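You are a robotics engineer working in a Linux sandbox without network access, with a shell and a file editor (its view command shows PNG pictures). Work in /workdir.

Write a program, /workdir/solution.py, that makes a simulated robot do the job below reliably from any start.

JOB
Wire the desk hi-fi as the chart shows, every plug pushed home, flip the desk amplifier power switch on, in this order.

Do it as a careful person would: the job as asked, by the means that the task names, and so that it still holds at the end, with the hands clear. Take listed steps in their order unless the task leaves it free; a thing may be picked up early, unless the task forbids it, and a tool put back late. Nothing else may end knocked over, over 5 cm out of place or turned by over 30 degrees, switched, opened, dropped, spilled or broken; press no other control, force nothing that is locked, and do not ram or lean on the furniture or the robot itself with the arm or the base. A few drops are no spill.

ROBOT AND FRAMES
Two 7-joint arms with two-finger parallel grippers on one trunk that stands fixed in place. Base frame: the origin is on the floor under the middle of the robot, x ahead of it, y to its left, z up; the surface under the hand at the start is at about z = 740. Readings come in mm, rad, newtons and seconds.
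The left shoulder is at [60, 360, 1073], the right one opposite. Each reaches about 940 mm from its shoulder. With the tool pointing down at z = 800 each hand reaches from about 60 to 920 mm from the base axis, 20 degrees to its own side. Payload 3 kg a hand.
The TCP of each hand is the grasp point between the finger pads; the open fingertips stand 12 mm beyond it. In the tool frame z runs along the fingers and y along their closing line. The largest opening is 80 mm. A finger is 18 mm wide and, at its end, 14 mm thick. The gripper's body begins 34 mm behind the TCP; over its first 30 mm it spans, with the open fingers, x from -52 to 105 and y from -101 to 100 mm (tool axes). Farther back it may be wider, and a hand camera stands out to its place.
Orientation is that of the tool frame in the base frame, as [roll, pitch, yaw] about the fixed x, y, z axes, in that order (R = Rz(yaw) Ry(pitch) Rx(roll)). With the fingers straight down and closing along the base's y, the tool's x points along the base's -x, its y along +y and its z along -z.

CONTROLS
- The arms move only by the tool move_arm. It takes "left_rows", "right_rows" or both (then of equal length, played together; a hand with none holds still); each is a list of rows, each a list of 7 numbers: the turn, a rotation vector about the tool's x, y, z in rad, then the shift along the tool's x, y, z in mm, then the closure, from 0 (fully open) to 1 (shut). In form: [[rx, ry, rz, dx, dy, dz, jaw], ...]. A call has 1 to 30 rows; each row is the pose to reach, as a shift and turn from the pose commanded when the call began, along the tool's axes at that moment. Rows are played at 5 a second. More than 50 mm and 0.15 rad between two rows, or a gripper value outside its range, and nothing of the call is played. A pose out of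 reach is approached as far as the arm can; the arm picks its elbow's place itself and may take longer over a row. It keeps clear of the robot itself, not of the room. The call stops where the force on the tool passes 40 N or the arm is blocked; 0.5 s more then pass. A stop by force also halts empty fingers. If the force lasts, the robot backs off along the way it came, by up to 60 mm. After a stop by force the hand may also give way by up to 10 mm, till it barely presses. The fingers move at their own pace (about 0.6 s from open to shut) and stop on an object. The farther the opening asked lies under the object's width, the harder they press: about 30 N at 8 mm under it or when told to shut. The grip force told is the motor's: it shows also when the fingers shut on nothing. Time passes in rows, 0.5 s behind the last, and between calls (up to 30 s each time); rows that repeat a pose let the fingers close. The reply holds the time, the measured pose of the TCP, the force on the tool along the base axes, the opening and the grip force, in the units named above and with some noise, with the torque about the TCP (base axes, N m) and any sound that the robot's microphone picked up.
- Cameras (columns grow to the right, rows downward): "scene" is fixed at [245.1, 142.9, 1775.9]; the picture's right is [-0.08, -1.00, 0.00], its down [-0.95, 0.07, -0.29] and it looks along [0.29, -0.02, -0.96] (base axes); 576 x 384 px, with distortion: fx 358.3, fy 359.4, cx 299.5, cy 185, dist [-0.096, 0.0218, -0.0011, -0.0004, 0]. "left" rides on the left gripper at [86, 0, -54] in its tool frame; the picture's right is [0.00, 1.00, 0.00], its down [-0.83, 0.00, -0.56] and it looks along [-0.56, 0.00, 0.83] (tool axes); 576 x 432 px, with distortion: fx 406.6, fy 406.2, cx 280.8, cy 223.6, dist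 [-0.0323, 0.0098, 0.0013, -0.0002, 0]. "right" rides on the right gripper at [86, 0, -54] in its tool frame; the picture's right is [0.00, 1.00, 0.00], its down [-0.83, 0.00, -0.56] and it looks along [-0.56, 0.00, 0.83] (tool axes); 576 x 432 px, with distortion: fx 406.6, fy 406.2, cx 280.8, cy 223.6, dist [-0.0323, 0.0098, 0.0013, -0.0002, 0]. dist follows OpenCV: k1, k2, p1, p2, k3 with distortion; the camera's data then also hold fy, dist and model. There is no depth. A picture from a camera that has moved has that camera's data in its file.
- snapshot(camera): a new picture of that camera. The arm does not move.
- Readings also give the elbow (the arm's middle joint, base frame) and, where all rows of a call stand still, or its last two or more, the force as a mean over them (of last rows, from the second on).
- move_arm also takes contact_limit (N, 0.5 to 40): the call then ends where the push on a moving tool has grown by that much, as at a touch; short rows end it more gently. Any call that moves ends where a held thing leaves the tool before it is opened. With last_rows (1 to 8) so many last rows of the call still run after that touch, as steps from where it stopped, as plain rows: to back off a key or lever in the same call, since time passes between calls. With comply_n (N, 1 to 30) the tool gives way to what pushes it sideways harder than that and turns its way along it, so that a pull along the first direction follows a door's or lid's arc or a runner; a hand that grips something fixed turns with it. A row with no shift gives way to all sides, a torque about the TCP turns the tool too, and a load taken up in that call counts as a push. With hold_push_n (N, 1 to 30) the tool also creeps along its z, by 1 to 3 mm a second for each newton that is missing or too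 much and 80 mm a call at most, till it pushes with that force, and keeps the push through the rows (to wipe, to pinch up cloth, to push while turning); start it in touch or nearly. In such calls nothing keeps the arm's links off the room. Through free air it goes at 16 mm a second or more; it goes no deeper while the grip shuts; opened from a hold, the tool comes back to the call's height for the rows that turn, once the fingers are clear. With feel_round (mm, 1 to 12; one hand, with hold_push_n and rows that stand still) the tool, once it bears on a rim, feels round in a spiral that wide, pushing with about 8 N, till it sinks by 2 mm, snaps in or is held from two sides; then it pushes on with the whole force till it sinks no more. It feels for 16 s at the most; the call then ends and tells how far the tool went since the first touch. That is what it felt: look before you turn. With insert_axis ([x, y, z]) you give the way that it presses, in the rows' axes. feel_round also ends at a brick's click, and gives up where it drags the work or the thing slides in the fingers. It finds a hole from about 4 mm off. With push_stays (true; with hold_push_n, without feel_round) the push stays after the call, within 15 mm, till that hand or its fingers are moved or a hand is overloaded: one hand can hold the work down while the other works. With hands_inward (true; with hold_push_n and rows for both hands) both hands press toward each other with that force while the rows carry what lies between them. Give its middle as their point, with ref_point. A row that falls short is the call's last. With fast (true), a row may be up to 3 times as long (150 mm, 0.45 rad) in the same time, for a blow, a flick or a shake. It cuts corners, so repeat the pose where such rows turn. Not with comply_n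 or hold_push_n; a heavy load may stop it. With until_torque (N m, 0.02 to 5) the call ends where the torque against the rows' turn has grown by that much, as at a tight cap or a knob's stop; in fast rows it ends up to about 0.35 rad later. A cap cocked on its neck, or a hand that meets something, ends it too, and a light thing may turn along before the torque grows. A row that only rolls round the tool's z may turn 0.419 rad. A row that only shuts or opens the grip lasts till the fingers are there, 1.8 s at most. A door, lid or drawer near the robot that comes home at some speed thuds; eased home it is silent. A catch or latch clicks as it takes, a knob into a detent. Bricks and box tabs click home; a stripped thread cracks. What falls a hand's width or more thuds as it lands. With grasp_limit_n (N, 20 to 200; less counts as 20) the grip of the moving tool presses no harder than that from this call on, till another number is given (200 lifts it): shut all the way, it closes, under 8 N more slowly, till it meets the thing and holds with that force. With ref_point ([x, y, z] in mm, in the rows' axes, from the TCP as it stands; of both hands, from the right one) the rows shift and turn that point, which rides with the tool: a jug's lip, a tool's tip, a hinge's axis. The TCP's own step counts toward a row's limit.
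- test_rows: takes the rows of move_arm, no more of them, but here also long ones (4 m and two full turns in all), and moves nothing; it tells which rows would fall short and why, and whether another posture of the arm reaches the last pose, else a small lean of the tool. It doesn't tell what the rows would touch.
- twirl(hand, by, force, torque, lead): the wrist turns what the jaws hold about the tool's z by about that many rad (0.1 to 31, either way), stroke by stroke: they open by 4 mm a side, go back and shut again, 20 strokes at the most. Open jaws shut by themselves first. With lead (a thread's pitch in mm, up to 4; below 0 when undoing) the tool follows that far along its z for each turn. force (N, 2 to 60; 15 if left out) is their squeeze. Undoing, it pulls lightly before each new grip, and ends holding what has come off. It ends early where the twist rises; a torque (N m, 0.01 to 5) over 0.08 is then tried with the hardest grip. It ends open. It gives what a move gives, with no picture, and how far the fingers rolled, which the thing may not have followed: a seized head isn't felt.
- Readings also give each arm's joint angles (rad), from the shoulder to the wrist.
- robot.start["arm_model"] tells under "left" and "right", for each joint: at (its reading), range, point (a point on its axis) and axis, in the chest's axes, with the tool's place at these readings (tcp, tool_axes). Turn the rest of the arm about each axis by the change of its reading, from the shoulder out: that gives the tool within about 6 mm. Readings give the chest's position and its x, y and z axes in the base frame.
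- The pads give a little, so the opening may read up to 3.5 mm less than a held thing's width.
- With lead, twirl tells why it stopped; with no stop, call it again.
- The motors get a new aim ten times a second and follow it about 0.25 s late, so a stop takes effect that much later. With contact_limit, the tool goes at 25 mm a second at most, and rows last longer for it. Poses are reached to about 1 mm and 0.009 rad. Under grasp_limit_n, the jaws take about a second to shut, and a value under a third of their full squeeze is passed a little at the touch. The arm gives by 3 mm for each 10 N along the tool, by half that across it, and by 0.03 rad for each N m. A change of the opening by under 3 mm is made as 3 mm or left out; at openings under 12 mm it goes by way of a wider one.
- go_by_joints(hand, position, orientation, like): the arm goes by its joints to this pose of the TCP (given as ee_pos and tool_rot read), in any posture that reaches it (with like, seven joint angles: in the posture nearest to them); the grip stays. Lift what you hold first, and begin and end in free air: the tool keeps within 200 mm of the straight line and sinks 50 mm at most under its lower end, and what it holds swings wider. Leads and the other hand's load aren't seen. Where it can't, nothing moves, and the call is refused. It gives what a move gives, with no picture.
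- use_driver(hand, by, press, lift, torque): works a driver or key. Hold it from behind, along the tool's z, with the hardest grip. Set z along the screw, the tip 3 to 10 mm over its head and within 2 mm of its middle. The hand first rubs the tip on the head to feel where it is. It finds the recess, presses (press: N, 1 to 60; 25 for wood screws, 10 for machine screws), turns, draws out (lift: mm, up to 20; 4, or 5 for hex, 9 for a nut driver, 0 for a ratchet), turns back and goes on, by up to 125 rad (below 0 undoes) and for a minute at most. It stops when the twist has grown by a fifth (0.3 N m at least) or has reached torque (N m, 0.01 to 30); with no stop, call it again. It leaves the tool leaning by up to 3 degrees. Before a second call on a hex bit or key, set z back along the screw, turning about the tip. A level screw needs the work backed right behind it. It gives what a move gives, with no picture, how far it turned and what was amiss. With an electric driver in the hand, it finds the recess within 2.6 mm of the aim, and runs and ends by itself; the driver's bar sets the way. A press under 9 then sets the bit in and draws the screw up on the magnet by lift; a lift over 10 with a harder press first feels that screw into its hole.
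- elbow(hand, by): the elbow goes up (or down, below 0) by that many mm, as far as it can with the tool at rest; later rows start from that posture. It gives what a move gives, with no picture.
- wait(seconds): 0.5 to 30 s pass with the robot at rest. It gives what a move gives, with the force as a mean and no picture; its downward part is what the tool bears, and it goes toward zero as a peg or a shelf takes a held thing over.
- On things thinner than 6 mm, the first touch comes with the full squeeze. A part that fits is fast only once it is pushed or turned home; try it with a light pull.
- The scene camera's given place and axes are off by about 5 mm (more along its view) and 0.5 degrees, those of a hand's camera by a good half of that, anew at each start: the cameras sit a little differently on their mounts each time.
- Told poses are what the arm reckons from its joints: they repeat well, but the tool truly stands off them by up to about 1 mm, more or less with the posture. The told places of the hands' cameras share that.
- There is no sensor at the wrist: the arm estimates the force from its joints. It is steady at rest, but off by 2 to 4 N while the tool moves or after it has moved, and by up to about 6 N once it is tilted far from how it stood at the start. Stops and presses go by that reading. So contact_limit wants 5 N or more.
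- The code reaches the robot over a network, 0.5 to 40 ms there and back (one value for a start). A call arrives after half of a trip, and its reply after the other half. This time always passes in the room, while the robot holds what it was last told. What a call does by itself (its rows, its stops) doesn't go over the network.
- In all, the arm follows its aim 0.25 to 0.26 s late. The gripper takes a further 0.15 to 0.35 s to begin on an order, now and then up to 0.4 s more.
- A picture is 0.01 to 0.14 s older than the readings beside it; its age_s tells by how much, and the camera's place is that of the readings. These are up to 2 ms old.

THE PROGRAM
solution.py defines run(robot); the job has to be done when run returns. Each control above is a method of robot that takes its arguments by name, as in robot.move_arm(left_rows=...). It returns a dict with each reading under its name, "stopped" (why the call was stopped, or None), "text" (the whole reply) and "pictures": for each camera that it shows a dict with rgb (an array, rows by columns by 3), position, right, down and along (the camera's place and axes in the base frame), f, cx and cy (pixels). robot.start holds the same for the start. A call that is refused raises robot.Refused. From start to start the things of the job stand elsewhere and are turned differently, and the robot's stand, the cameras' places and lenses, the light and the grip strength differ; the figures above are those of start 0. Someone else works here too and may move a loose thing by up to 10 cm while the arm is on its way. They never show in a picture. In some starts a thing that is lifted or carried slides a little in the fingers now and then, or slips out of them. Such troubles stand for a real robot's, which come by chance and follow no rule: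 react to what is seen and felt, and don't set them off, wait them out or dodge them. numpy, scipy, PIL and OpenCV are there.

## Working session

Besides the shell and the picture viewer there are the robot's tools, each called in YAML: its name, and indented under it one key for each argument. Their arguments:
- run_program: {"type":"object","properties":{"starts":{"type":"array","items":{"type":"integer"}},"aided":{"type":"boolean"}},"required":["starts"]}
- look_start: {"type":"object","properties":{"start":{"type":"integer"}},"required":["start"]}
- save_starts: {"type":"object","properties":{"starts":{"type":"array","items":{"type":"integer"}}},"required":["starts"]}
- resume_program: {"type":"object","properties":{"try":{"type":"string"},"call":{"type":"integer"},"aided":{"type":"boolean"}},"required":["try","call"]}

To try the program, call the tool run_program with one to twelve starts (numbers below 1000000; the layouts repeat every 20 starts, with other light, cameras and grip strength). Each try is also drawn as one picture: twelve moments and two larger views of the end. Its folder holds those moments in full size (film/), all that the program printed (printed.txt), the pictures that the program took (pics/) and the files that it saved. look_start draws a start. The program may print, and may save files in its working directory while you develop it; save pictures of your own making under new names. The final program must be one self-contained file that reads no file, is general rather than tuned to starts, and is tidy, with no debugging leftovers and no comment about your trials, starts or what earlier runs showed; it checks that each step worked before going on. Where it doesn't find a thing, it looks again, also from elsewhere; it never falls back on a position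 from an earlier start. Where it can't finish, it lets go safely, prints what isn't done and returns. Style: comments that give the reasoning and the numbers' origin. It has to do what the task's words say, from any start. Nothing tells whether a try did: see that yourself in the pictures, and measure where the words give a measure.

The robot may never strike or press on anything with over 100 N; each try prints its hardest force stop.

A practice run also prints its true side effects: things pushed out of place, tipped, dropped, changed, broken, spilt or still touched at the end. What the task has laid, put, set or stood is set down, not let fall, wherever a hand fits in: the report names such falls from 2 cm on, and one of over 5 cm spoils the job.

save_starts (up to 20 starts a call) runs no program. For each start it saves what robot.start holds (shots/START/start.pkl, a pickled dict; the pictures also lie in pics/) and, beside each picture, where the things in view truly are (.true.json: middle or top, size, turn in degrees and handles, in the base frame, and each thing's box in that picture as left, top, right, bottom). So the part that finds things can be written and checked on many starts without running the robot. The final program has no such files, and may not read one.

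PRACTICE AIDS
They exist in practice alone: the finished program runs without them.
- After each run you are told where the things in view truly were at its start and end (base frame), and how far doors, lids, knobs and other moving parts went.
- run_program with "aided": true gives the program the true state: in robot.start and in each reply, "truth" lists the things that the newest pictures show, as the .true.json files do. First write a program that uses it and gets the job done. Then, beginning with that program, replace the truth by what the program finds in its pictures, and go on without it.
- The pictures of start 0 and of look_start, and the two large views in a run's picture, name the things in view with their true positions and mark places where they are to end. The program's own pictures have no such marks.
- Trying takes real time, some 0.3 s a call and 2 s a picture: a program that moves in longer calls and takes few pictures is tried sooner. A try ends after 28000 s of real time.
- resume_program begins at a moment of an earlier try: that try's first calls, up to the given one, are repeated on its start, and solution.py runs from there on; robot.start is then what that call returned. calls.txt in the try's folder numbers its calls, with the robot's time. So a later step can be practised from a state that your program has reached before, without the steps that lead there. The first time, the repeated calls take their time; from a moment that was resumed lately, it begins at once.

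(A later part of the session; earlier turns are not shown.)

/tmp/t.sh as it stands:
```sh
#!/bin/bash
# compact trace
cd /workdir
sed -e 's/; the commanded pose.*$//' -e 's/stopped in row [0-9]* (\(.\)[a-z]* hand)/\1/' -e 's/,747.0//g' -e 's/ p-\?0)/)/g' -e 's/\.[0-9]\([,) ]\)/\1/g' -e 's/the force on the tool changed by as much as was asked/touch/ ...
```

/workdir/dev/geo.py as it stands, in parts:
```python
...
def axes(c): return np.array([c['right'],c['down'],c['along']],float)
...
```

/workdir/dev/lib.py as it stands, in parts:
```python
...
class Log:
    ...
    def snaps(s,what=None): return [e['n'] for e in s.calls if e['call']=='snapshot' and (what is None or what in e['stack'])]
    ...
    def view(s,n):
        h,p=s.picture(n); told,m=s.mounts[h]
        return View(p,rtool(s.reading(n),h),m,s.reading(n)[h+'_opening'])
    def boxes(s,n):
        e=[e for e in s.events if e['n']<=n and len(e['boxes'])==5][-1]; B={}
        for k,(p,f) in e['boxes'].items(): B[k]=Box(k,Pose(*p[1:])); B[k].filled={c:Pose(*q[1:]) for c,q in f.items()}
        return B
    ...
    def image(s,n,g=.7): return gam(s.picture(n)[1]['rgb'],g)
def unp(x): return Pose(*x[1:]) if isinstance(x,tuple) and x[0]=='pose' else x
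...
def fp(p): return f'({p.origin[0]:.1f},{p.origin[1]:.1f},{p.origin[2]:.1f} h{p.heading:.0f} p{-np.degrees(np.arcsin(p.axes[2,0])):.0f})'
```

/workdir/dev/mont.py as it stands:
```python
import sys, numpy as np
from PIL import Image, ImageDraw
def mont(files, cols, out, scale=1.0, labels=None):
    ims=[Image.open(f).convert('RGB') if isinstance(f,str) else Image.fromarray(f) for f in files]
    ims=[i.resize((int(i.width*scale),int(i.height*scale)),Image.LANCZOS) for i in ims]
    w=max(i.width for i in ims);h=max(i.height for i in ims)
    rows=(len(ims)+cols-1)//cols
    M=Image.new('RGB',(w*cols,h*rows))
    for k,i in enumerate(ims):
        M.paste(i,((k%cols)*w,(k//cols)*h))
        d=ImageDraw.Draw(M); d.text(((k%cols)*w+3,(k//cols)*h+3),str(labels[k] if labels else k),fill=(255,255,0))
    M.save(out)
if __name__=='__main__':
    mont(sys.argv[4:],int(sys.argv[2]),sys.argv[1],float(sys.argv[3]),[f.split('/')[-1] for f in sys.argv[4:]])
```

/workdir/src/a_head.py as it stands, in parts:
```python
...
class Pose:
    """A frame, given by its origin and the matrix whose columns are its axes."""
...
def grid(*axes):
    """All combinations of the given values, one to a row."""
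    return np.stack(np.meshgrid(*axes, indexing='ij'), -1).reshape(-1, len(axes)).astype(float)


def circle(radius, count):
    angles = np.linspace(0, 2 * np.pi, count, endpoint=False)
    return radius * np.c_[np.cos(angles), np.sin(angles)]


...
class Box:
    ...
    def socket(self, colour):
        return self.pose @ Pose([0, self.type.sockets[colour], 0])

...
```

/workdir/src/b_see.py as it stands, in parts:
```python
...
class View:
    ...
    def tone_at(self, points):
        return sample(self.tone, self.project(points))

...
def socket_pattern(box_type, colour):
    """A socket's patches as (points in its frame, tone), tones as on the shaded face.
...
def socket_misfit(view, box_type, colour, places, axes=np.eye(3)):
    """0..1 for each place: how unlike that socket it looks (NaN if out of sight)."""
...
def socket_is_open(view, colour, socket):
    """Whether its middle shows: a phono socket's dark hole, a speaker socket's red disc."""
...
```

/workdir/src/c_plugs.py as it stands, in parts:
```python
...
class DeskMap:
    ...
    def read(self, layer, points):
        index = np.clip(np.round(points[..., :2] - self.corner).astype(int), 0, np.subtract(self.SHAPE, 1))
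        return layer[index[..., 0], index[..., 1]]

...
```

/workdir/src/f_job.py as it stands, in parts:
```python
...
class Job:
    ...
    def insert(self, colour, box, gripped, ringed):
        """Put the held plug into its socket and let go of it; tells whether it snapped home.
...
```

View /workdir/view/a.png

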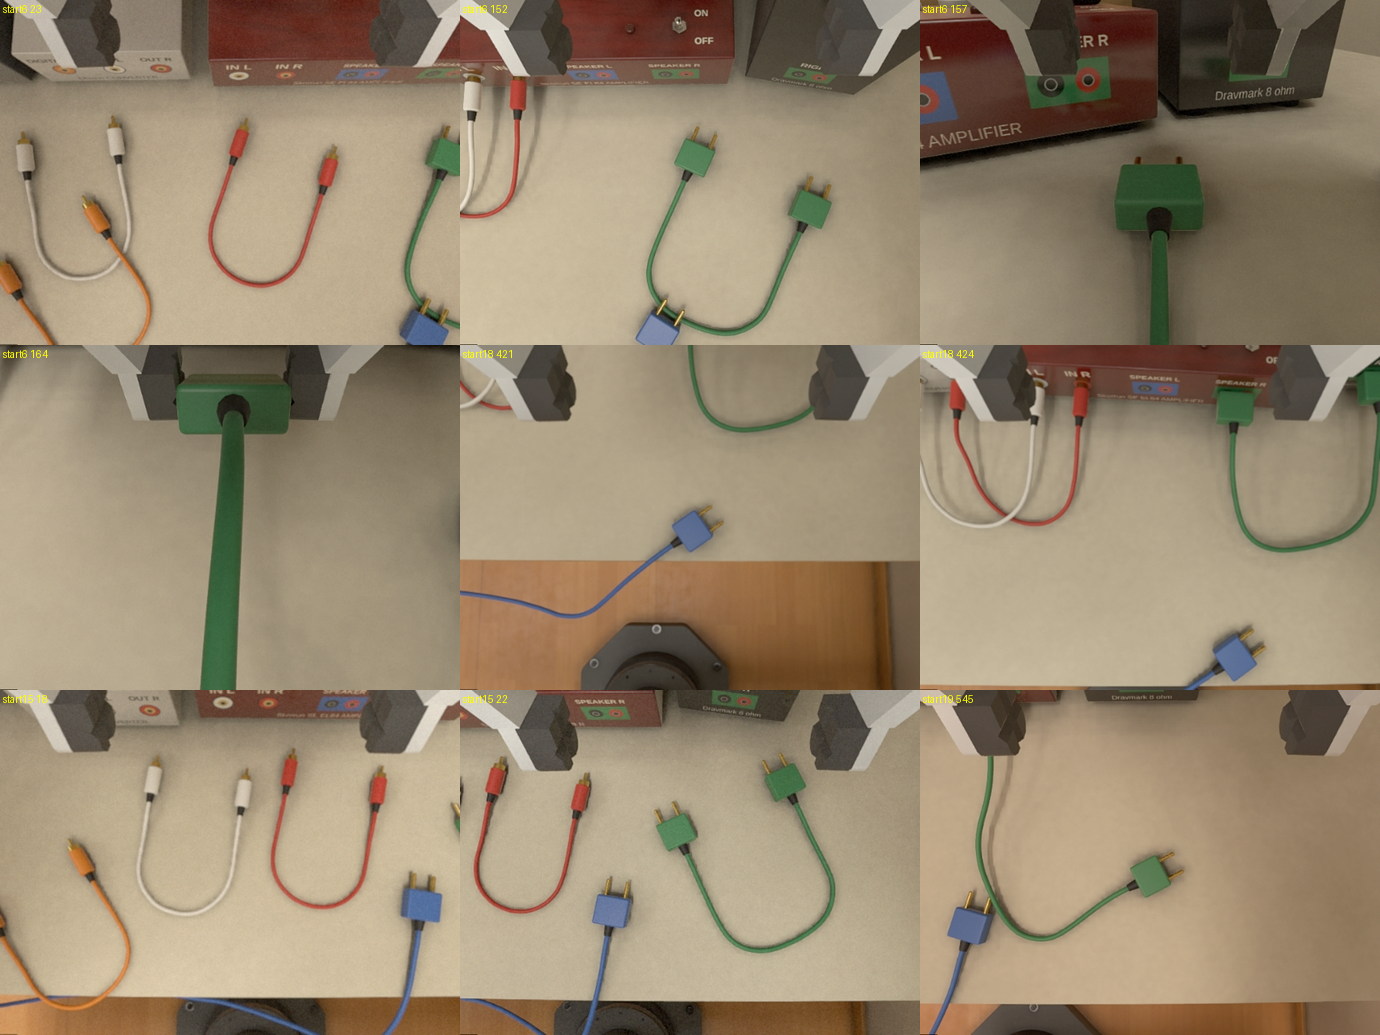

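```bash
cd /workdir && /tmp/t.sh 014_start7 | cut -c1-420 | head -9; grep -n "does not show" runs/014_start11/trace.txt | cut -c1-100; python3 - <<'E'
exec(open('/workdir/dev/lib.py').read())
L=Log('014_start11')
N=[n for n in L.snaps('locate_socket') if 'survey' not in L.calls[n]['stack']]
print(N)
for e in L.events:
    if e['event'] in('locate_socket','survey'): print(e['n'],e['event'],e['args'],e['out'],fp(unp(e['boxes']['amplifier'][0])))
E
```

```text
#26 CG red P(570,-10 h-2) converter -> G(c0 P(564,-9,755 h-2 p22) o30 F) | #29 take -> [P(-1,-0,10 h-0 p-22) True] | #36 mh -> P(-1,-0,10 h-0 p-22) | push [-1 3 6 9 11 12 9 2] True | #38 feel_in -> [True True] | #50 out -0.5 | 
#56 CG green P(506,-327 h-3) right speaker -> G(c24 P(486,-326,755 h-3 p24) o48 F) | #59 take -> [P(-15,-0,16 h-0 p-24) True] | #66 mh -> P(-15,-0,16 h-0 p-24) | push [-2 1 7 8 10 -1] True | #68 feel_in -> [True True] | #78 out -0.5 | 
#86 CG red P(562,-91 h-34) amplifier -> G(c0 P(558,-88,755 h-34 p22) o30 F) | #89 take -> [P(-2,-0,9 h-0 p-22) True] | #96 mh -> P(-2,-0,9 h-0 p-23) | push [0 5 8 11 14 13 15 2] True | #98 feel_in -> [True True] | #110 out 0.3 | 
#115 CG blue P(562,-154 h6) amplifier -> G(c1 P(553,-155,755 h6 p27) o48 F) | #118 take -> [P(-4,-0,11 h-0 p-27) True] | #125 mh -> P(-4,-0,11 h-0 p-27) | push [-1 2 5 4 5 10 17 17 20 16 3] True | #127 feel_in -> [True True] | #142 out -0.0 | 
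#149 CG white P(568,96 h-11) amplifier -> G(c0 P(562,97,755 h-11 p22) o30 F) | #152 take -> [P(-1,0,10 h0 p-22) True] | #159 mh -> P(-1,0,10 h0 p-22) | push [-1 5 8 8 8 2] True | #161 feel_in -> [True True] | #171 out 0.7 | 
#177 CG orange P(505,47 h-0) converter -> G(c80 P(493,45,758 h20 p5) o36 loose) | 
#182 CG green P(519,-209 h26) amplifier -> G(c0 P(511,-213,755 h26 p27) o48 F) | #185 take -> [P(-4,-0,12 h-0 p-27) True] | #192 mh -> P(-4,-0,12 h-0 p-27) | push [0 5 9 10 10 0] True | #194 feel_in -> [True True] | #204 out 0.1 | 
#210 CG orange P(506,47 h-0) converter -> G(c83 P(494,45,758 h20 p5) o36 loose) | 
69:#283-300 connect . green P(566.6,-138.8,747.0 h-27 p-0) amplifier G(c4 P(558.7,-134.7,755.7 h-27 
70:#278-300 wire_next  !! the green socket of the amplifier does not show
81:#340-357 connect . green P(572.6,-140.3,747.0 h-8 p-0) amplifier G(c2 P(563.7,-139.0,755.7 h-8 p2
82:#336-357 wire_next  !! the green socket of the amplifier does not show
85:#362-379 connect . green P(572.6,-140.4,747.0 h-8 p-0) amplifier G(c1 P(563.7,-139.1,755.7 h-8 p2
86:#358-379 wire_next  !! the green socket of the amplifier does not show
[32, 61, 90, 119, 169, 198, 227, 256, 285, 287, 289, 296, 298, 300, 307, 342, 344, 346, 353, 355, 357, 364, 366, 368, 375, 377, 379, 403]
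4 survey [['amplifier', 'converter', 'player', 'left speaker', 'right speaker']] None (624.0,-46.0,776.3 h-0 p-0)
32 locate_socket ['orange', 'player'] True (624.0,-46.0,776.3 h-0 p-0)
61 locate_socket ['orange', 'converter'] True (624.0,-46.0,776.3 h-0 p-0)
90 locate_socket ['white', 'converter'] True (624.0,-46.0,776.3 h-0 p-0)
119 locate_socket ['red', 'converter'] True (624.0,-46.0,776.3 h-0 p-0)
169 locate_socket ['blue', 'amplifier'] True (626.1,-42.6,776.3 h0 p-0)
198 locate_socket ['white', 'amplifier'] True (625.0,-42.0,776.3 h1 p-0)
227 locate_socket ['red', 'amplifier'] True (623.9,-42.1,776.3 h0 p-0)
256 locate_socket ['blue', 'left speaker'] True (623.9,-42.1,776.3 h0 p-0)
293 survey [['amplifier']] None (626.0,-42.0,776.3 h-0 p-0)
300 locate_socket ['green', 'amplifier', False] False (626.0,-42.0,776.3 h-0 p-0)
300 locate_socket ['green', 'amplifier'] False (626.0,-42.0,776.3 h-0 p-0)
307 locate_socket ['green', 'right speaker'] True (626.0,-42.0,776.3 h-0 p-0)
350 survey [['amplifier']] None (628.0,-42.0,776.3 h-0 p-0)
357 locate_socket ['green', 'amplifier', False] False (628.0,-42.0,776.3 h-0 p-0)
357 locate_socket ['green', 'amplifier'] False (628.0,-42.0,776.3 h-0 p-0)
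372 survey [['amplifier']] None (626.0,-42.0,776.3 h-0 p-0)
379 locate_socket ['green', 'amplifier', False] False (626.0,-42.0,776.3 h-0 p-0)
379 locate_socket ['green', 'amplifier'] False (626.0,-42.0,776.3 h-0 p-0)
403 locate_socket ['green', 'amplifier'] True (627.4,-42.4,776.3 h-1 p-0)
```

```bash
cd /workdir && /tmp/t.sh 014_start7 | cut -c1-520 | tail -n +10; python3 - <<'E'
exec(open('/workdir/dev/lib.py').read())
ims=[];lab=[]
L=Log('014_start11'); B=L.boxes(284)['amplifier']
for n in (285,287,289,403):
    v=L.view(n); s=B.socket('green')
    places = s.origin + grid(np.arange(-16, 17), np.arange(-16, 17), [0])
    m=np.nan_to_num(socket_misfit(v,B.type,'green',places,s.axes),nan=1); best=places[m.argmin()]
    print(n,m.min().round(2),best-s.origin,socket_is_open(v,'green',Pose(best,s.axes)))
    for pts,tone in socket_pattern(B.type,'green'): print('   ',v.tone_at(best+pts@s.axes.T).mean(0).round(2),tone)
    print('   ring',np.median(v.tone_at(Pose(best,s.axes)(np.insert(circle(4.8, 8) + [-9.5, 0], 0, 0, 1))), 0))
for r,ns in (('014_start11',(285,289,403)),('014_start7',(177,210,213,224,230,240))):
    L=Log(r)
    for n in ns:
        n=min(L.snaps(),key=lambda m:abs(m-n)); ims.append(L.image(n)[::-1,::-1].copy()); lab.append(f'{r[4:]} {n}')
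mont(ims,3,'view/a.png',.8,lab)
E
```

```text
#211 CG orange P(512,65 h-48) player -> G(c80 P(506,75,758 h-68 p5) o36 loose) | 
#215 CG blue P(504,407 h6) left speaker -> G(c24 P(485,405,755 h6 p24) o48 F) | #218 take -> [P(-14,0,15 h0 p-24) True] | #225 mh -> P(-14,0,15 h0 p-24) | push [-2 2 7 6 9 12 16 19 17 17 0] True | #227 feel_in -> [True True] | #242 out -0.8 | 
#247 CG orange P(505,47 h-0) converter -> G(c82 P(493,45,758 h20 p5) o36 loose) | 
#248 CG orange P(512,65 h-48) player -> G(c80 P(506,75,758 h-68 p5) o36 loose) | 
#249 CG orange P(505,47 h-0) converter -> G(c82 P(493,45,758 h20 p5) o36 loose) | #250 take !! the fingers did not close squarely on the orange plug | 
#263 CG orange P(530,57 h-24) player -> G(c12 P(527,60,755 h-44 p22) o39 F) | #266 take -> [P(-2,0,9 h0 p-22) True] | #277 ['feel_in'] l: it sank and bears again or is held from two sides | push [2 9 11 1] True | #273 feel_in -> [True True] | #282 out 2.1 | 
#287 CG white P(564,115 h47) converter -> G(c7 P(559,112,755 h37 p22) o34 F) | #290 take -> [P(-2,0,10 h0 p-22) True] | push [1 7 12 16 17 16 17 2] True | #297 feel_in -> [True True] | #309 out -0.9 | 
#314 CG orange P(536,23 h-62) converter -> None | 
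#314 CG orange P(536,23 h-62) converter -> None | #320 ['drag'] l: touch | #314 drag . orange P(536,23 h-62) converter !! the lead has caught on something | 
#330 CG orange P(513,129 h-23) converter -> G(c0 P(508,131,755 h-23 p22) o30 F) | #333 take -> [P(-1,-0,10 h-0 p-22) True] | push [-2 4 6 10 14 13 13 2] True | #340 feel_in -> [True True] | #352 out 0.3 | #354 out -0.7 | #356 out 2.6 | #358 out 0.8 | #360 out 0.5 | #362 out 0.3 | #365 out 1.7 | #367 out 0.7 | #369 out -0.0 | #371 out 0.5 | #373 out -0.7 | #375 lamp_is_lit  -> False | #386 ['push'] None ['heard: click'] | push [0 1 1 1 3 6 4 0 1] True | #388 lamp_is_lit  -> True | #375 flip_switch  -> None | 
285 0.26 [4. 1. 0.] False
    [-0.73 -0.42 -1.06] [-0.65 -0.42 -1.  ]
    [-0.7  -0.46 -1.18] [-0.65 -0.42 -1.  ]
    [ 0.89 -0.32 -1.25] [ 0.75  0.04 -0.9 ]
    [-0.02 -0.02 -1.23] [-0.07  0.08 -1.33]
    [ 0.62 -0.15 -1.46] [ 0.63 -0.1  -1.27]
   ring [ 0.93397397 -0.45243233 -1.3323753 ]
287 0.35 [4. 1. 0.] False
    [-0.76 -0.47 -1.22] [-0.65 -0.42 -1.  ]
    [-0.68 -0.47 -1.22] [-0.65 -0.42 -1.  ]
    [ 0.83 -0.33 -1.25] [ 0.75  0.04 -0.9 ]
    [-0.11 -0.12 -1.44] [-0.07  0.08 -1.33]
    [ 0.61 -0.13 -1.51] [ 0.63 -0.1  -1.27]
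   ring [ 0.730271   -0.45298994 -1.3320215 ]
289 0.22 [ 0. -2.  0.] True
    [-0.59 -0.35 -0.91] [-0.65 -0.42 -1.  ]
    [-0.73 -0.45 -1.17] [-0.65 -0.42 -1.  ]
    [ 0.73 -0.21 -1.04] [ 0.75  0.04 -0.9 ]
    [-0.07 -0.05 -1.16] [-0.07  0.08 -1.33]
    [ 0.57 -0.1  -1.38] [ 0.63 -0.1  -1.27]
   ring [ 0.6822114  -0.25934762 -1.0661747 ]
403 0.11 [3. 1. 0.] True
    [-0.6  -0.37 -0.91] [-0.65 -0.42 -1.  ]
    [-0.64 -0.42 -1.03] [-0.65 -0.42 -1.  ]
    [ 0.76 -0.1  -0.92] [ 0.75  0.04 -0.9 ]
    [-0.02 -0.03 -1.22] [-0.07  0.08 -1.33]
    [ 0.58 -0.1  -1.33] [ 0.63 -0.1  -1.27]
   ring [ 0.7679285  -0.18269333 -1.0092494 ]
```

View /workdir/view/a.png

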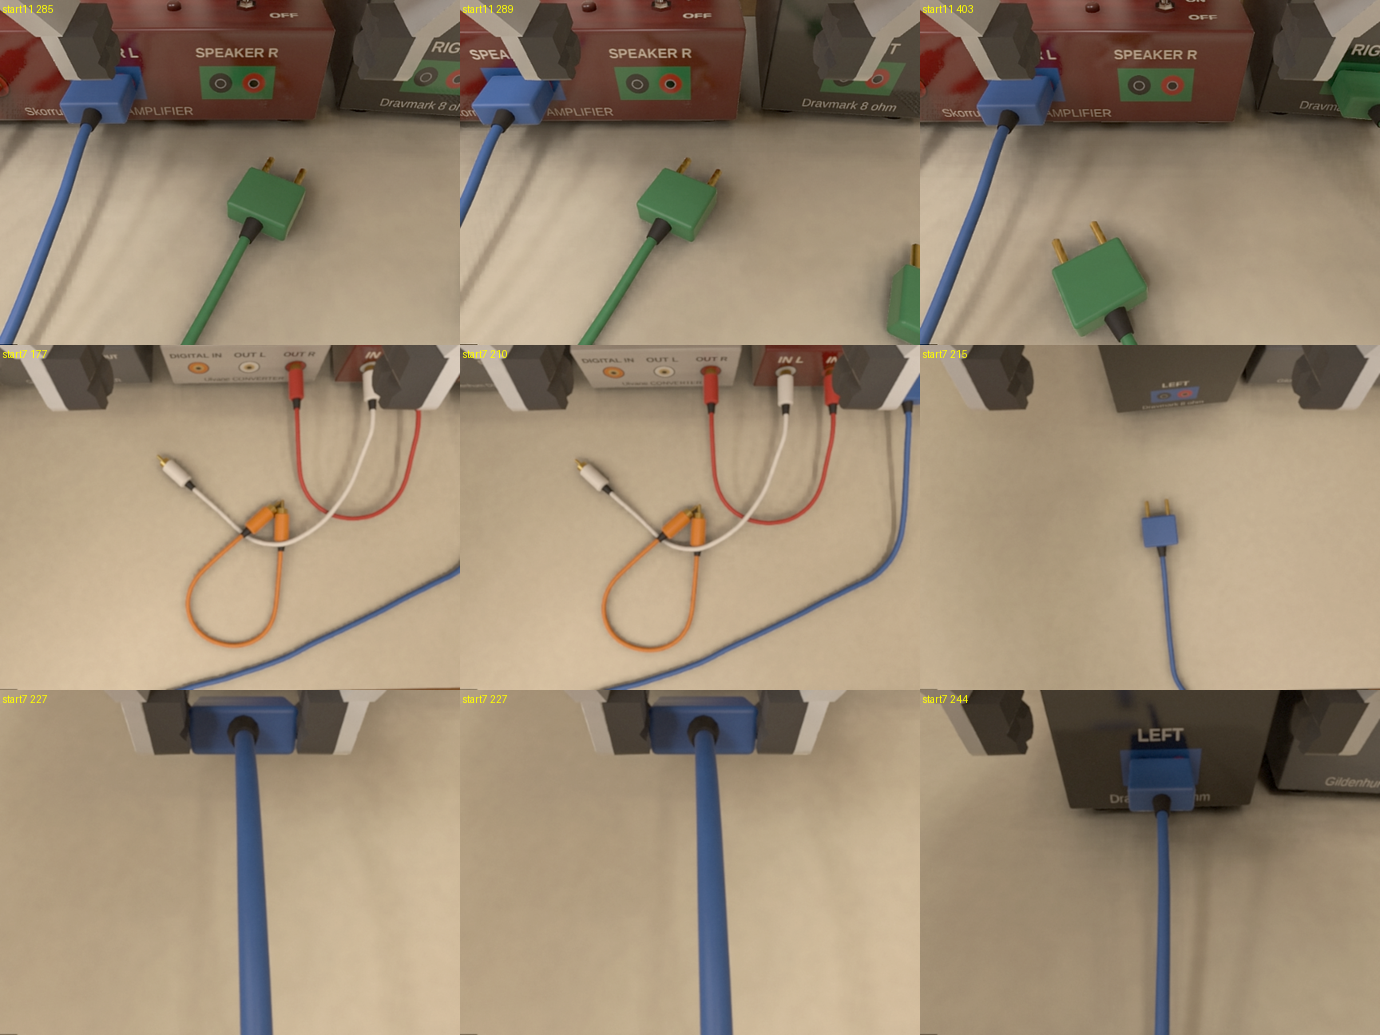

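```bash
cd /workdir; wc -l src/*.py; cat src/a_head.py src/b_see.py
```

```text
  155 src/a_head.py
  277 src/b_see.py
  209 src/c_plugs.py
  279 src/d_plan.py
  175 src/e_arm.py
  495 src/f_job.py
 1590 total
"""Wire the desk hi-fi as its chart shows, then switch the amplifier on.

The chart joins each lead to the two sockets that bear its colour. For every socket the
robot finds a plug of that colour from above, measures the socket from the front, takes
the plug, measures how it sits in the fingers, feels it into the hole and looks whether
it is home. A plug that cannot be taken where it lies is first moved to a free spot.

Lengths are in mm, forces in N and angles in degrees unless said otherwise. The frame of
a plug has x along its pins, that of a box has x into its socket face; both have z up.
"""
import itertools
import re
from collections import Counter, namedtuple
from functools import lru_cache

import cv2
import numpy as np
from scipy.optimize import least_squares
from scipy.spatial.transform import Rotation

# ---------------------------------------------------------------------------------------
# The hi-fi. Sizes are measured on the parts; where they stand is found anew in each run.
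# ---------------------------------------------------------------------------------------

DESK = 740.0
LYING = DESK + 7.0              # axis of a lying plug: both kinds are 14 thick
SOCKET_HEIGHT = DESK + 36.3
FACE_FOOT = DESK + 8.0          # the boxes stand on a recessed plinth
BOX_DEPTH = 150.0

# Along a plug's axis, from its middle: the black strain relief runs from -reach to rear,
# the coloured body on to front, the brass on to reach. The box's face is at seat when the
# plug is home. The TCP goes at grip, the fingers leaning forward by tilt: so the hand
# stays clear of the box when the plug is home, and the hand camera clear of the desk.
# pin is the length that goes into the socket; the plug stays there if let go spare short of home.
Kind = namedtuple('Kind', 'width reach rear front seat pins relief grip tilt pin spare')
PHONO = Kind(14.0, 24.5, -14.5, 11.5, 15.5, (0.0,), 4.0, -5.5, 22.0, 9.0, 0.0)
BANANA = Kind(32.0, 27.0, -17.0, 11.0, 11.0, (-9.5, 9.5), 4.6, -18.0, 27.0, 16.0, 7.0)
KINDS = {'orange': PHONO, 'white': PHONO, 'red': PHONO, 'green': BANANA, 'blue': BANANA}

# sockets: colour -> place to the left of the face's middle. tone: see View.
# extras: what stands on top, as (x from, x to, y from, y to, height over the desk).
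BoxType = namedtuple('BoxType', 'width height tone sockets extras')
BOX_TYPES = {
    'amplifier': BoxType(260, 70, (0.63, -0.1, -1.27),
                         {'white': 105.0, 'red': 63.0, 'blue': -5.0, 'green': -80.0},
                         [(55, 150, -50, 50, 142), (55, 150, -130, 130, 112)]),
    'converter': BoxType(140, 66, (-0.02, 0.07, -0.1),
                         {'orange': 42.5, 'white': -3.5, 'red': -46.0}, [(50, 110, -30, 30, 120)]),
    'player': BoxType(150, 69, (-0.03, 0.1, -0.83), {'orange': -35.0}, []),
    'left speaker': BoxType(110, 190, (0.03, -0.06, -1.45), {'blue': 0.0}, []),
    'right speaker': BoxType(110, 190, (0.03, -0.06, -1.45), {'green': 0.0}, []),
}

# The chart: the boxes that each lead joins.
CHART = {
    'orange': ('player', 'converter'),
    'white': ('converter', 'amplifier'),
    'red': ('converter', 'amplifier'),
    'green': ('amplifier', 'right speaker'),
    'blue': ('left speaker', 'amplifier'),
}
CORD_LENGTHS = {'orange': 285, 'white': 295, 'red': 295, 'green': 350, 'blue': 850}

# On the amplifier's top, in that box's frame: the pilot lamp, and the pivot of the power
# switch, a lever of 15 that leans towards the face when off and away from it when on.
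LAMP = np.array([22.0, -45.0, DESK + 72 - SOCKET_HEIGHT])
SWITCH_PIVOT = np.array([27.0, -85.0, DESK + 70 - SOCKET_HEIGHT])

UP = np.array([0.0, 0.0, 1.0])


class Pose:
    """A frame, given by its origin and the matrix whose columns are its axes."""

    def __init__(self, origin, axes=np.eye(3)):
        self.origin = np.array(origin, float)
        self.axes = axes

    def __call__(self, points):
        return np.asarray(points, float) @ self.axes.T + self.origin

    def __matmul__(self, inner):
        return Pose(self(inner.origin), self.axes @ inner.axes)

    def inverse(self):
        return Pose(-self.origin @ self.axes, self.axes.T)

    def shifted(self, by):
        return Pose(self.origin + by, self.axes)

    @property
    def heading(self):
        """Read off the y axis, which stays level in plugs, boxes and tools alike."""
        return float(np.degrees(np.arctan2(-self.axes[0, 1], self.axes[1, 1])))


def turn(heading, pitch=0.0):
    """Axes of a thing that points along heading, its nose lowered by pitch."""
    return Rotation.from_euler('ZY', [heading, pitch], degrees=True).as_matrix()


def ahead(heading):
    return turn(heading)[:, 0]


def tool_pose(origin, heading, tilt):
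    """Fingers down, leaning along heading by tilt, with the camera behind them."""
    return Pose(origin, turn(heading, -tilt) @ np.diag([-1.0, 1.0, -1.0]))


def wrap(angle):
    return (angle + 180.0) % 360.0 - 180.0


def grid(*axes):
    """All combinations of the given values, one to a row."""
    return np.stack(np.meshgrid(*axes, indexing='ij'), -1).reshape(-1, len(axes)).astype(float)


def circle(radius, count):
    angles = np.linspace(0, 2 * np.pi, count, endpoint=False)
    return radius * np.c_[np.cos(angles), np.sin(angles)]


def ramp(values, start, end):
    """0 at start, 1 at end."""
    return np.clip((values - start) / (end - start), 0.0, 1.0)


class Box:
    """A box of the hi-fi; its pose has the origin mid-face at the height of the sockets."""

    def __init__(self, name, pose):
        self.name, self.pose, self.type = name, pose, BOX_TYPES[name]
        self.filled = {}        # colour -> pose of the plug that is home there

    def socket(self, colour):
        return self.pose @ Pose([0, self.type.sockets[colour], 0])

    def seat(self, colour):
        """The pose of a plug that is home."""
        return self.socket(colour) @ Pose([-KINDS[colour].seat, 0, 0])

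    def blocks(self, plugs=True):
        """The room it takes up, as (x from, x to, y from, y to, height over the desk)."""
        half = self.type.width / 2
        blocks = [(0, BOX_DEPTH, -half, half, self.type.height), *self.type.extras]
        for colour in self.filled if plugs else ():
            kind, y = KINDS[colour], self.type.sockets[colour]
            blocks.append((-kind.seat - kind.reach, 0, y - kind.width / 2, y + kind.width / 2,
                           SOCKET_HEIGHT + 7 - DESK))
        return np.array(blocks, float)


# ---------------------------------------------------------------------------------------
# Seeing
# ---------------------------------------------------------------------------------------

def to_pixels(picture, points):
    """Points in the camera's frame -> column and row, by OpenCV's lens model."""
    depth = np.maximum(points[..., 2], 1.0)
    x, y = points[..., 0] / depth, points[..., 1] / depth
    k1, k2, p1, p2, k3 = picture.get('dist', np.zeros(5))
    r2 = np.minimum(x * x + y * y, 2.0)
    gain = 1 + r2 * (k1 + r2 * (k2 + r2 * k3))
    u = x * gain + 2 * p1 * x * y + p2 * (r2 + 2 * x * x)
    v = y * gain + p1 * (r2 + 2 * y * y) + 2 * p2 * x * y
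    return np.stack([picture['f'] * u + picture['cx'],
                     picture.get('fy', picture['f']) * v + picture['cy']], -1)


def sample(image, pixels):
    """The image at fractional pixels; NaN outside it."""
    flat = pixels.reshape(-1, 2).astype(np.float32)
    rows = np.resize(flat, (-(-len(flat) // 1024), 1024, 2))    # remap limits each side
    values = cv2.remap(image, rows, None, cv2.INTER_LINEAR, borderValue=[np.nan] * 4)
    channels = image.shape[2:]
    return values.reshape(-1, *channels)[:len(flat)].reshape(*pixels.shape[:-1], *channels)


def search(score, spans, steps):
    """The best parameters within +-spans, and their score: a full grid, then finer ones."""
    steps = np.array(steps, float)
    trials = grid(*[np.arange(-span, span + step / 2, step) for span, step in zip(spans, steps)])
    for _ in range(5):
        scores = score(trials)
        best = trials[scores.argmax()]
        steps = steps / 2
        trials = best + grid(*[(0, -1, 1)] * len(steps)) * steps
    return best, float(scores.max())


def finger_points(opening, side):
    """Corners of one finger in the tool frame: 14 thick at the pad, 26 from 20 behind the TCP."""
    return np.array([(x, side * (opening / 2 + y), z) for x in (-8.75, 8.75)
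                     for z, thickness in ((12.2, 14), (-5, 15), (-20, 26), (-34, 26))
                     for y in (0, thickness)])


def pad_edges(opening):
    """Points on the outline of the black finger pads, their tangents, and the pads' middles."""
    # Straight pieces of one pad's outline, y counted from its gripping face; point counts.
    pieces = [((6.3, 1.5, 11.71), (6.3, 8.0, 11.71), 8), ((8.75, 9.38, 8.5), (8.75, 9.43, -4.5), 8),
              ((7.0, 8.03, -5.7), (-6.0, 8.08, -5.7), 8), ((-9.32, 0.26, 5.5), (-9.32, 0.26, 9.0), 3),
              ((-5.5, 0.26, 12.56), (-3.0, 0.26, 12.56), 3)]
    points = np.vstack([np.linspace(a, b, n) for a, b, n in pieces]) + [0, opening / 2, 0]
    tangents = np.vstack([np.tile(np.subtract(b, a), (n, 1)) for a, b, n in pieces])
    middles = np.tile([0, opening / 2 + 4, 3], (len(points), 1))
    return [np.vstack([part, part * [1, -1, 1]]) for part in (points, tangents, middles)]


def image_normals(project, points, tangents):
    along = project(points + 0.01 * tangents) - project(points)
    return along[..., ::-1] * [1, -1] / np.linalg.norm(along, axis=-1, keepdims=True)


def calibrate_mount(picture, told, opening):
    """The camera's true pose in the tool frame, from the pads against the desk; else None.

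    The told mount is off by some 3 mm and 0.25 degrees, too much for a 4.5 mm hole.
    """
    def mount(error):
        return Pose(told.origin + error[:3], Rotation.from_rotvec(error[3:]).as_matrix() @ told.axes)

    def project(points, error=np.zeros(6)):
        return to_pixels(picture, mount(error).inverse()(points))

    def contrast(pixels, reach):
        return np.nan_to_num(sample(grey, pixels + reach * normals) - sample(grey, pixels - reach * normals))

    grey = cv2.GaussianBlur(picture['rgb'].mean(2, dtype=np.float32), (0, 0), 0.8)
    points, tangents, middles = pad_edges(opening)
    normals = image_normals(project, points, tangents)
    normals *= np.sign(((project(points) - project(middles)) * normals).sum(1))[:, None]
    shift, _ = search(lambda shifts: np.clip(contrast(project(points - shifts[:, None]), 2), -30, 30).sum(1),
                      (10, 10, 10), (0.7, 0.7, 0.7))
    error, spread = np.r_[shift, 0, 0, 0], np.array([3, 3, 3, 0.003, 0.003, 0.003])
    for reach in (4, 2, 2):
        # The edge lies at the middle of the brightness step along each normal.
        offsets = np.arange(-reach, reach + 0.05, 0.1)[:, None]
        steps = contrast(project(points, error) + offsets[..., None] * normals, 1)
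        peak = offsets[steps.argmax(0), 0]
        weights = np.clip(steps - 0.6 * steps.max(0), 0, None) * (abs(offsets - peak) < 2.5) + 1e-9
        edges = project(points, error) + ((weights * offsets).sum(0) / weights.sum(0))[:, None] * normals
        good = (steps.max(0) > 6) & (abs(peak) < reach - 0.05) & (edges[:, 1] < len(grey) - 5)
        fit = least_squares(
            lambda e: np.r_[((project(points, e) - edges) * normals).sum(1)[good] / 0.3, e / spread],
            error, loss='soft_l1', x_scale=spread)
        error = fit.x
    # Good edges fit to 0.15 px; 30 points are both pads' two longest pieces.
    return mount(error) if (abs(fit.fun[:-6]) < 1.5).sum() >= 30 else None


class View:
    """A hand camera's picture, with the fingers blanked out (NaN).

    tone holds log(red/green), log(blue/green) and log brightness, each less that of the
    cream desk, which takes out the light's and the camera's colour cast.
    """

    def __init__(self, picture, tool, mount, opening):
        self.picture, self.tool, self.camera = picture, tool, tool @ mount
        self.rgb = cv2.GaussianBlur(picture['rgb'].astype(np.float32), (0, 0), 0.8)
        log = np.log(self.rgb + 4)
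        tone = np.dstack([log[..., 0] - log[..., 1], log[..., 2] - log[..., 1], log.mean(2)])
        near_half = tone[:len(tone) // 2:2, ::2].reshape(-1, 3)
        cream = np.hypot(near_half[:, 0] - 0.12, near_half[:, 1] + 0.25) < 0.15
        self.tone = tone - np.median(near_half[cream] if cream.any() else near_half, 0)
        fingers = np.zeros(log.shape[:2], np.uint8)
        for side in (-1, 1):
            corners = self.project(tool(finger_points(opening + 1, side)))
            cv2.fillConvexPoly(fingers, cv2.convexHull(corners.round().astype(np.int32)), 1)
        self.rgb[fingers > 0] = self.tone[fingers > 0] = np.nan

    def project(self, points):
        return to_pixels(self.picture, self.camera.inverse()(points))

    def tone_at(self, points):
        return sample(self.tone, self.project(points))

    def cast(self, points, height):
        """Where the lines of sight through points reach that height."""
        rays = np.asarray(points) - self.camera.origin
        return self.camera.origin + rays * ((height - self.camera.origin[2]) / rays[..., 2:])

    def edge_score(self, points, normals, groups):
        """How well outlines (trials x points x 3) lie on colour steps.

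        Steps are averaged within each group before taking their size, so that grain cancels,
        and the root keeps one strong edge from outvoting several faint ones.
        """
        pixels = self.project(points)
        steps = np.nan_to_num(sample(self.rgb, pixels + 1.2 * normals) - sample(self.rgb, pixels - 1.2 * normals))
        members = (groups == np.unique(groups)[:, None]).astype(np.float32)
        sizes = members.sum(1)
        means = np.linalg.norm((members / sizes[:, None]) @ steps, axis=-1)
        return np.sqrt(means + 1) @ sizes


def likeness(tone, colour):
    """0..1: how much tones look like that material.

    The bounds lie about half way between the materials' tones: red (1.1, 0), orange
    (0.55, -0.6), brass (0.17, -0.55), green (-0.7, -0.3), blue (-0.4, 0.7), white
    (-0.04, 0.11, brighter than the desk by 0.2), black (darker than the desk by 1.3).
    """
    red, blue, light = np.moveaxis(np.nan_to_num(tone), -1, 0)
    if colour == 'red':
        return ramp(red, 0.4, 0.7) * ramp(blue, -0.38, -0.22)
    if colour == 'orange':
        return ramp(red, 0.25, 0.4) * ramp(blue, -0.18, -0.33) * ramp(red, 0.95, 0.8)
    if colour == 'brass':
        return ramp(blue, -0.12, -0.3) * ramp(red, 0.45, 0.3) * ramp(red, -0.1, 0.0)
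    if colour == 'green':
        return ramp(red, -0.2, -0.4) * ramp(blue, 0.1, -0.05)
    if colour == 'blue':
        return ramp(blue, 0.25, 0.45)
    if colour == 'white':
        return ramp(blue, 0.03, 0.07) * ramp(light, -0.08, 0.08) * ramp(red, -0.25, -0.15)
    return ramp(light, -0.6, -1.0) * ramp(abs(red), 0.55, 0.3)


SOCKET_MISFIT = 0.55       # a true socket stays under this; bare faces and loose plugs are above


def socket_pattern(box_type, colour):
    """A socket's patches as (points in its frame, tone), tones as on the shaded face.

    A phono socket is a coloured ring, 18 across, round a brass one of 10. A speaker socket
    is a coloured field of 42 x 22 with a black (left) and a red disc of 13.
    """
    paint = {'orange': (0.48, -0.75, -0.68), 'red': (0.9, -0.23, -0.93), 'white': (-0.02, 0.05, 0.05),
             'blue': (-0.37, 0.64, -0.75), 'green': (-0.65, -0.42, -1.0)}[colour]
    if KINDS[colour] is PHONO:
        patches = [(circle(6.8, 6)[:3], paint), (circle(6.8, 6)[3:], paint),
                   (circle(3.0, 4), (0.18, -0.3, -0.4)), ([(14, 0), (-14, 0), (0, -14)], box_type.tone)]
    else:
        patches = [([(18.5, 7), (18.5, -7), (0, 7)], paint), ([(-18.5, 7), (-18.5, -7), (0, -7)], paint),
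                   (circle(4.3, 4) - [9.5, 0], (0.75, 0.04, -0.9)), (circle(4.3, 4) + [9.5, 0], (-0.07, 0.08, -1.33)),
                   ([(27, 0), (-27, 0), (12, -16), (-12, -16)], box_type.tone)]
    return [(np.insert(np.array(points, float), 0, 0, axis=1), np.array(tone)) for points, tone in patches]


def socket_misfit(view, box_type, colour, places, axes=np.eye(3)):
    """0..1 for each place: how unlike that socket it looks (NaN if out of sight)."""
    misfits = []
    for points, tone in socket_pattern(box_type, colour):
        seen = view.tone_at(places[:, None] + points @ axes.T).mean(1)
        # Blur and gloss wash a hue out by up to a third; shade moves the brightness by 0.5.
        spread = np.r_[0.16 + 0.35 * abs(tone[:2]), 0.5]
        misfits.append(1 - np.exp(-0.5 * (((seen - tone) / spread) ** 2).sum(1)))
    return np.mean(misfits, 0)


def find_box(views, name, colours, others):
    """A box's pose to about 5 mm, by these sockets of it in views from afar; else None."""
    box_type = BOX_TYPES[name]
    xs, ys = np.arange(480, 900, 2), np.arange(-640, 760, 2)        # as far as the hands reach
    places = grid(xs, ys, [SOCKET_HEIGHT])
    taken = np.zeros(len(ys), bool)
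    for other in others:
        taken |= abs(ys - other.pose.origin[1]) < other.type.width / 2 + 40
    maps = {}
    for colour in colours:
        misfit = np.fmin.reduce([socket_misfit(view, box_type, colour, places) for view in views])
        maps[colour] = np.nan_to_num(misfit, nan=1.0).reshape(len(xs), len(ys))
    least, pose = SOCKET_MISFIT, None
    for heading in range(-12, 13, 2) if len(colours) > 1 else [0]:
        cells = {colour: ahead(heading + 90)[:2] * box_type.sockets[colour] / 2 for colour in colours}
        misfit = np.mean([np.roll(maps[colour], -cells[colour].round().astype(int), (0, 1)) for colour in colours], 0)
        misfit[:, taken] = 1.0
        i, j = np.unravel_index(misfit.argmin(), misfit.shape)
        if misfit[i, j] < least:
            least, pose = misfit[i, j], Pose([xs[i], ys[j], SOCKET_HEIGHT], turn(heading))
    return pose


def socket_outline(colour):
    """Points, tangents and edge groups of a socket's rings, in its frame."""
    rings = [(0, 2.25), (0, 5), (0, 8.5)] if KINDS[colour] is PHONO else \
        [(y, radius) for y in BANANA.pins for radius in (3.2, 6.5)]
    unit = circle(1, 20)
    points = np.vstack([unit * radius + [y, 0] for y, radius in rings])
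    tangents = np.tile(unit[:, ::-1] * [-1, 1], (len(rings), 1))
    return np.insert(points, 0, 0, 1), np.insert(tangents, 0, 0, 1), np.arange(len(points)) // len(unit)


def socket_is_open(view, colour, socket):
    """Whether its middle shows: a phono socket's dark hole, a speaker socket's red disc."""
    def ring(radius, y=0.0):
        return np.median(view.tone_at(socket(np.insert(circle(radius, 8) + [y, 0], 0, 0, 1))), 0)

    if KINDS[colour] is PHONO:
        return ring(3.6)[2] - ring(0.8)[2] > 0.2
    return likeness(ring(4.8, BANANA.pins[0]), 'red') > 0.3


def measure_socket(view, box, colour):
    """An empty socket's pose, as fitted to its rings and the face's foot; None if not there."""
    def with_heading(socket):
        """Turn the socket's frame along the shadow's edge, seen some 4 before the face's foot."""
        half = box.type.width / 2 - 8
        ys = np.arange(-half, half, 2.5) - box.type.sockets[colour]
        points, left = socket(grid([-4], ys, [FACE_FOOT - SOCKET_HEIGHT])), socket.axes[:, 1]
        normals = image_normals(view.project, points, left)

        def score(trials):
            inward = trials[:, :1] - np.tan(np.radians(trials[:, 1:])) * ys
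            return view.edge_score(points + inward[..., None] * socket.axes[:, 0], normals, np.arange(len(ys)) // 10)

        (_, angle), _ = search(score, (6, 14), (0.5, 0.5))
        return Pose(socket.origin, turn(socket.heading + angle))

    def with_place(socket, span):
        points, tangents, groups = socket_outline(colour)
        points, tangents = socket(points), tangents @ socket.axes.T
        normals = image_normals(view.project, points, tangents)
        shift, _ = search(lambda trials: view.edge_score(points + np.insert(trials, 2, 0, 1)[:, None], normals, groups),
                          (span, span), (0.5, 0.5))
        return socket.shifted(np.r_[shift, 0])

    socket = box.socket(colour)
    places = socket.origin + grid(np.arange(-16, 17), np.arange(-16, 17), [0])
    misfit = np.nan_to_num(socket_misfit(view, box.type, colour, places, socket.axes), nan=1.0)
    if misfit.min() > SOCKET_MISFIT:
        return None
    socket = with_place(Pose(places[misfit.argmin()], socket.axes), 3.5)
    socket = with_place(with_heading(socket), 1.0)
    return socket if socket_is_open(view, colour, socket) else None
```

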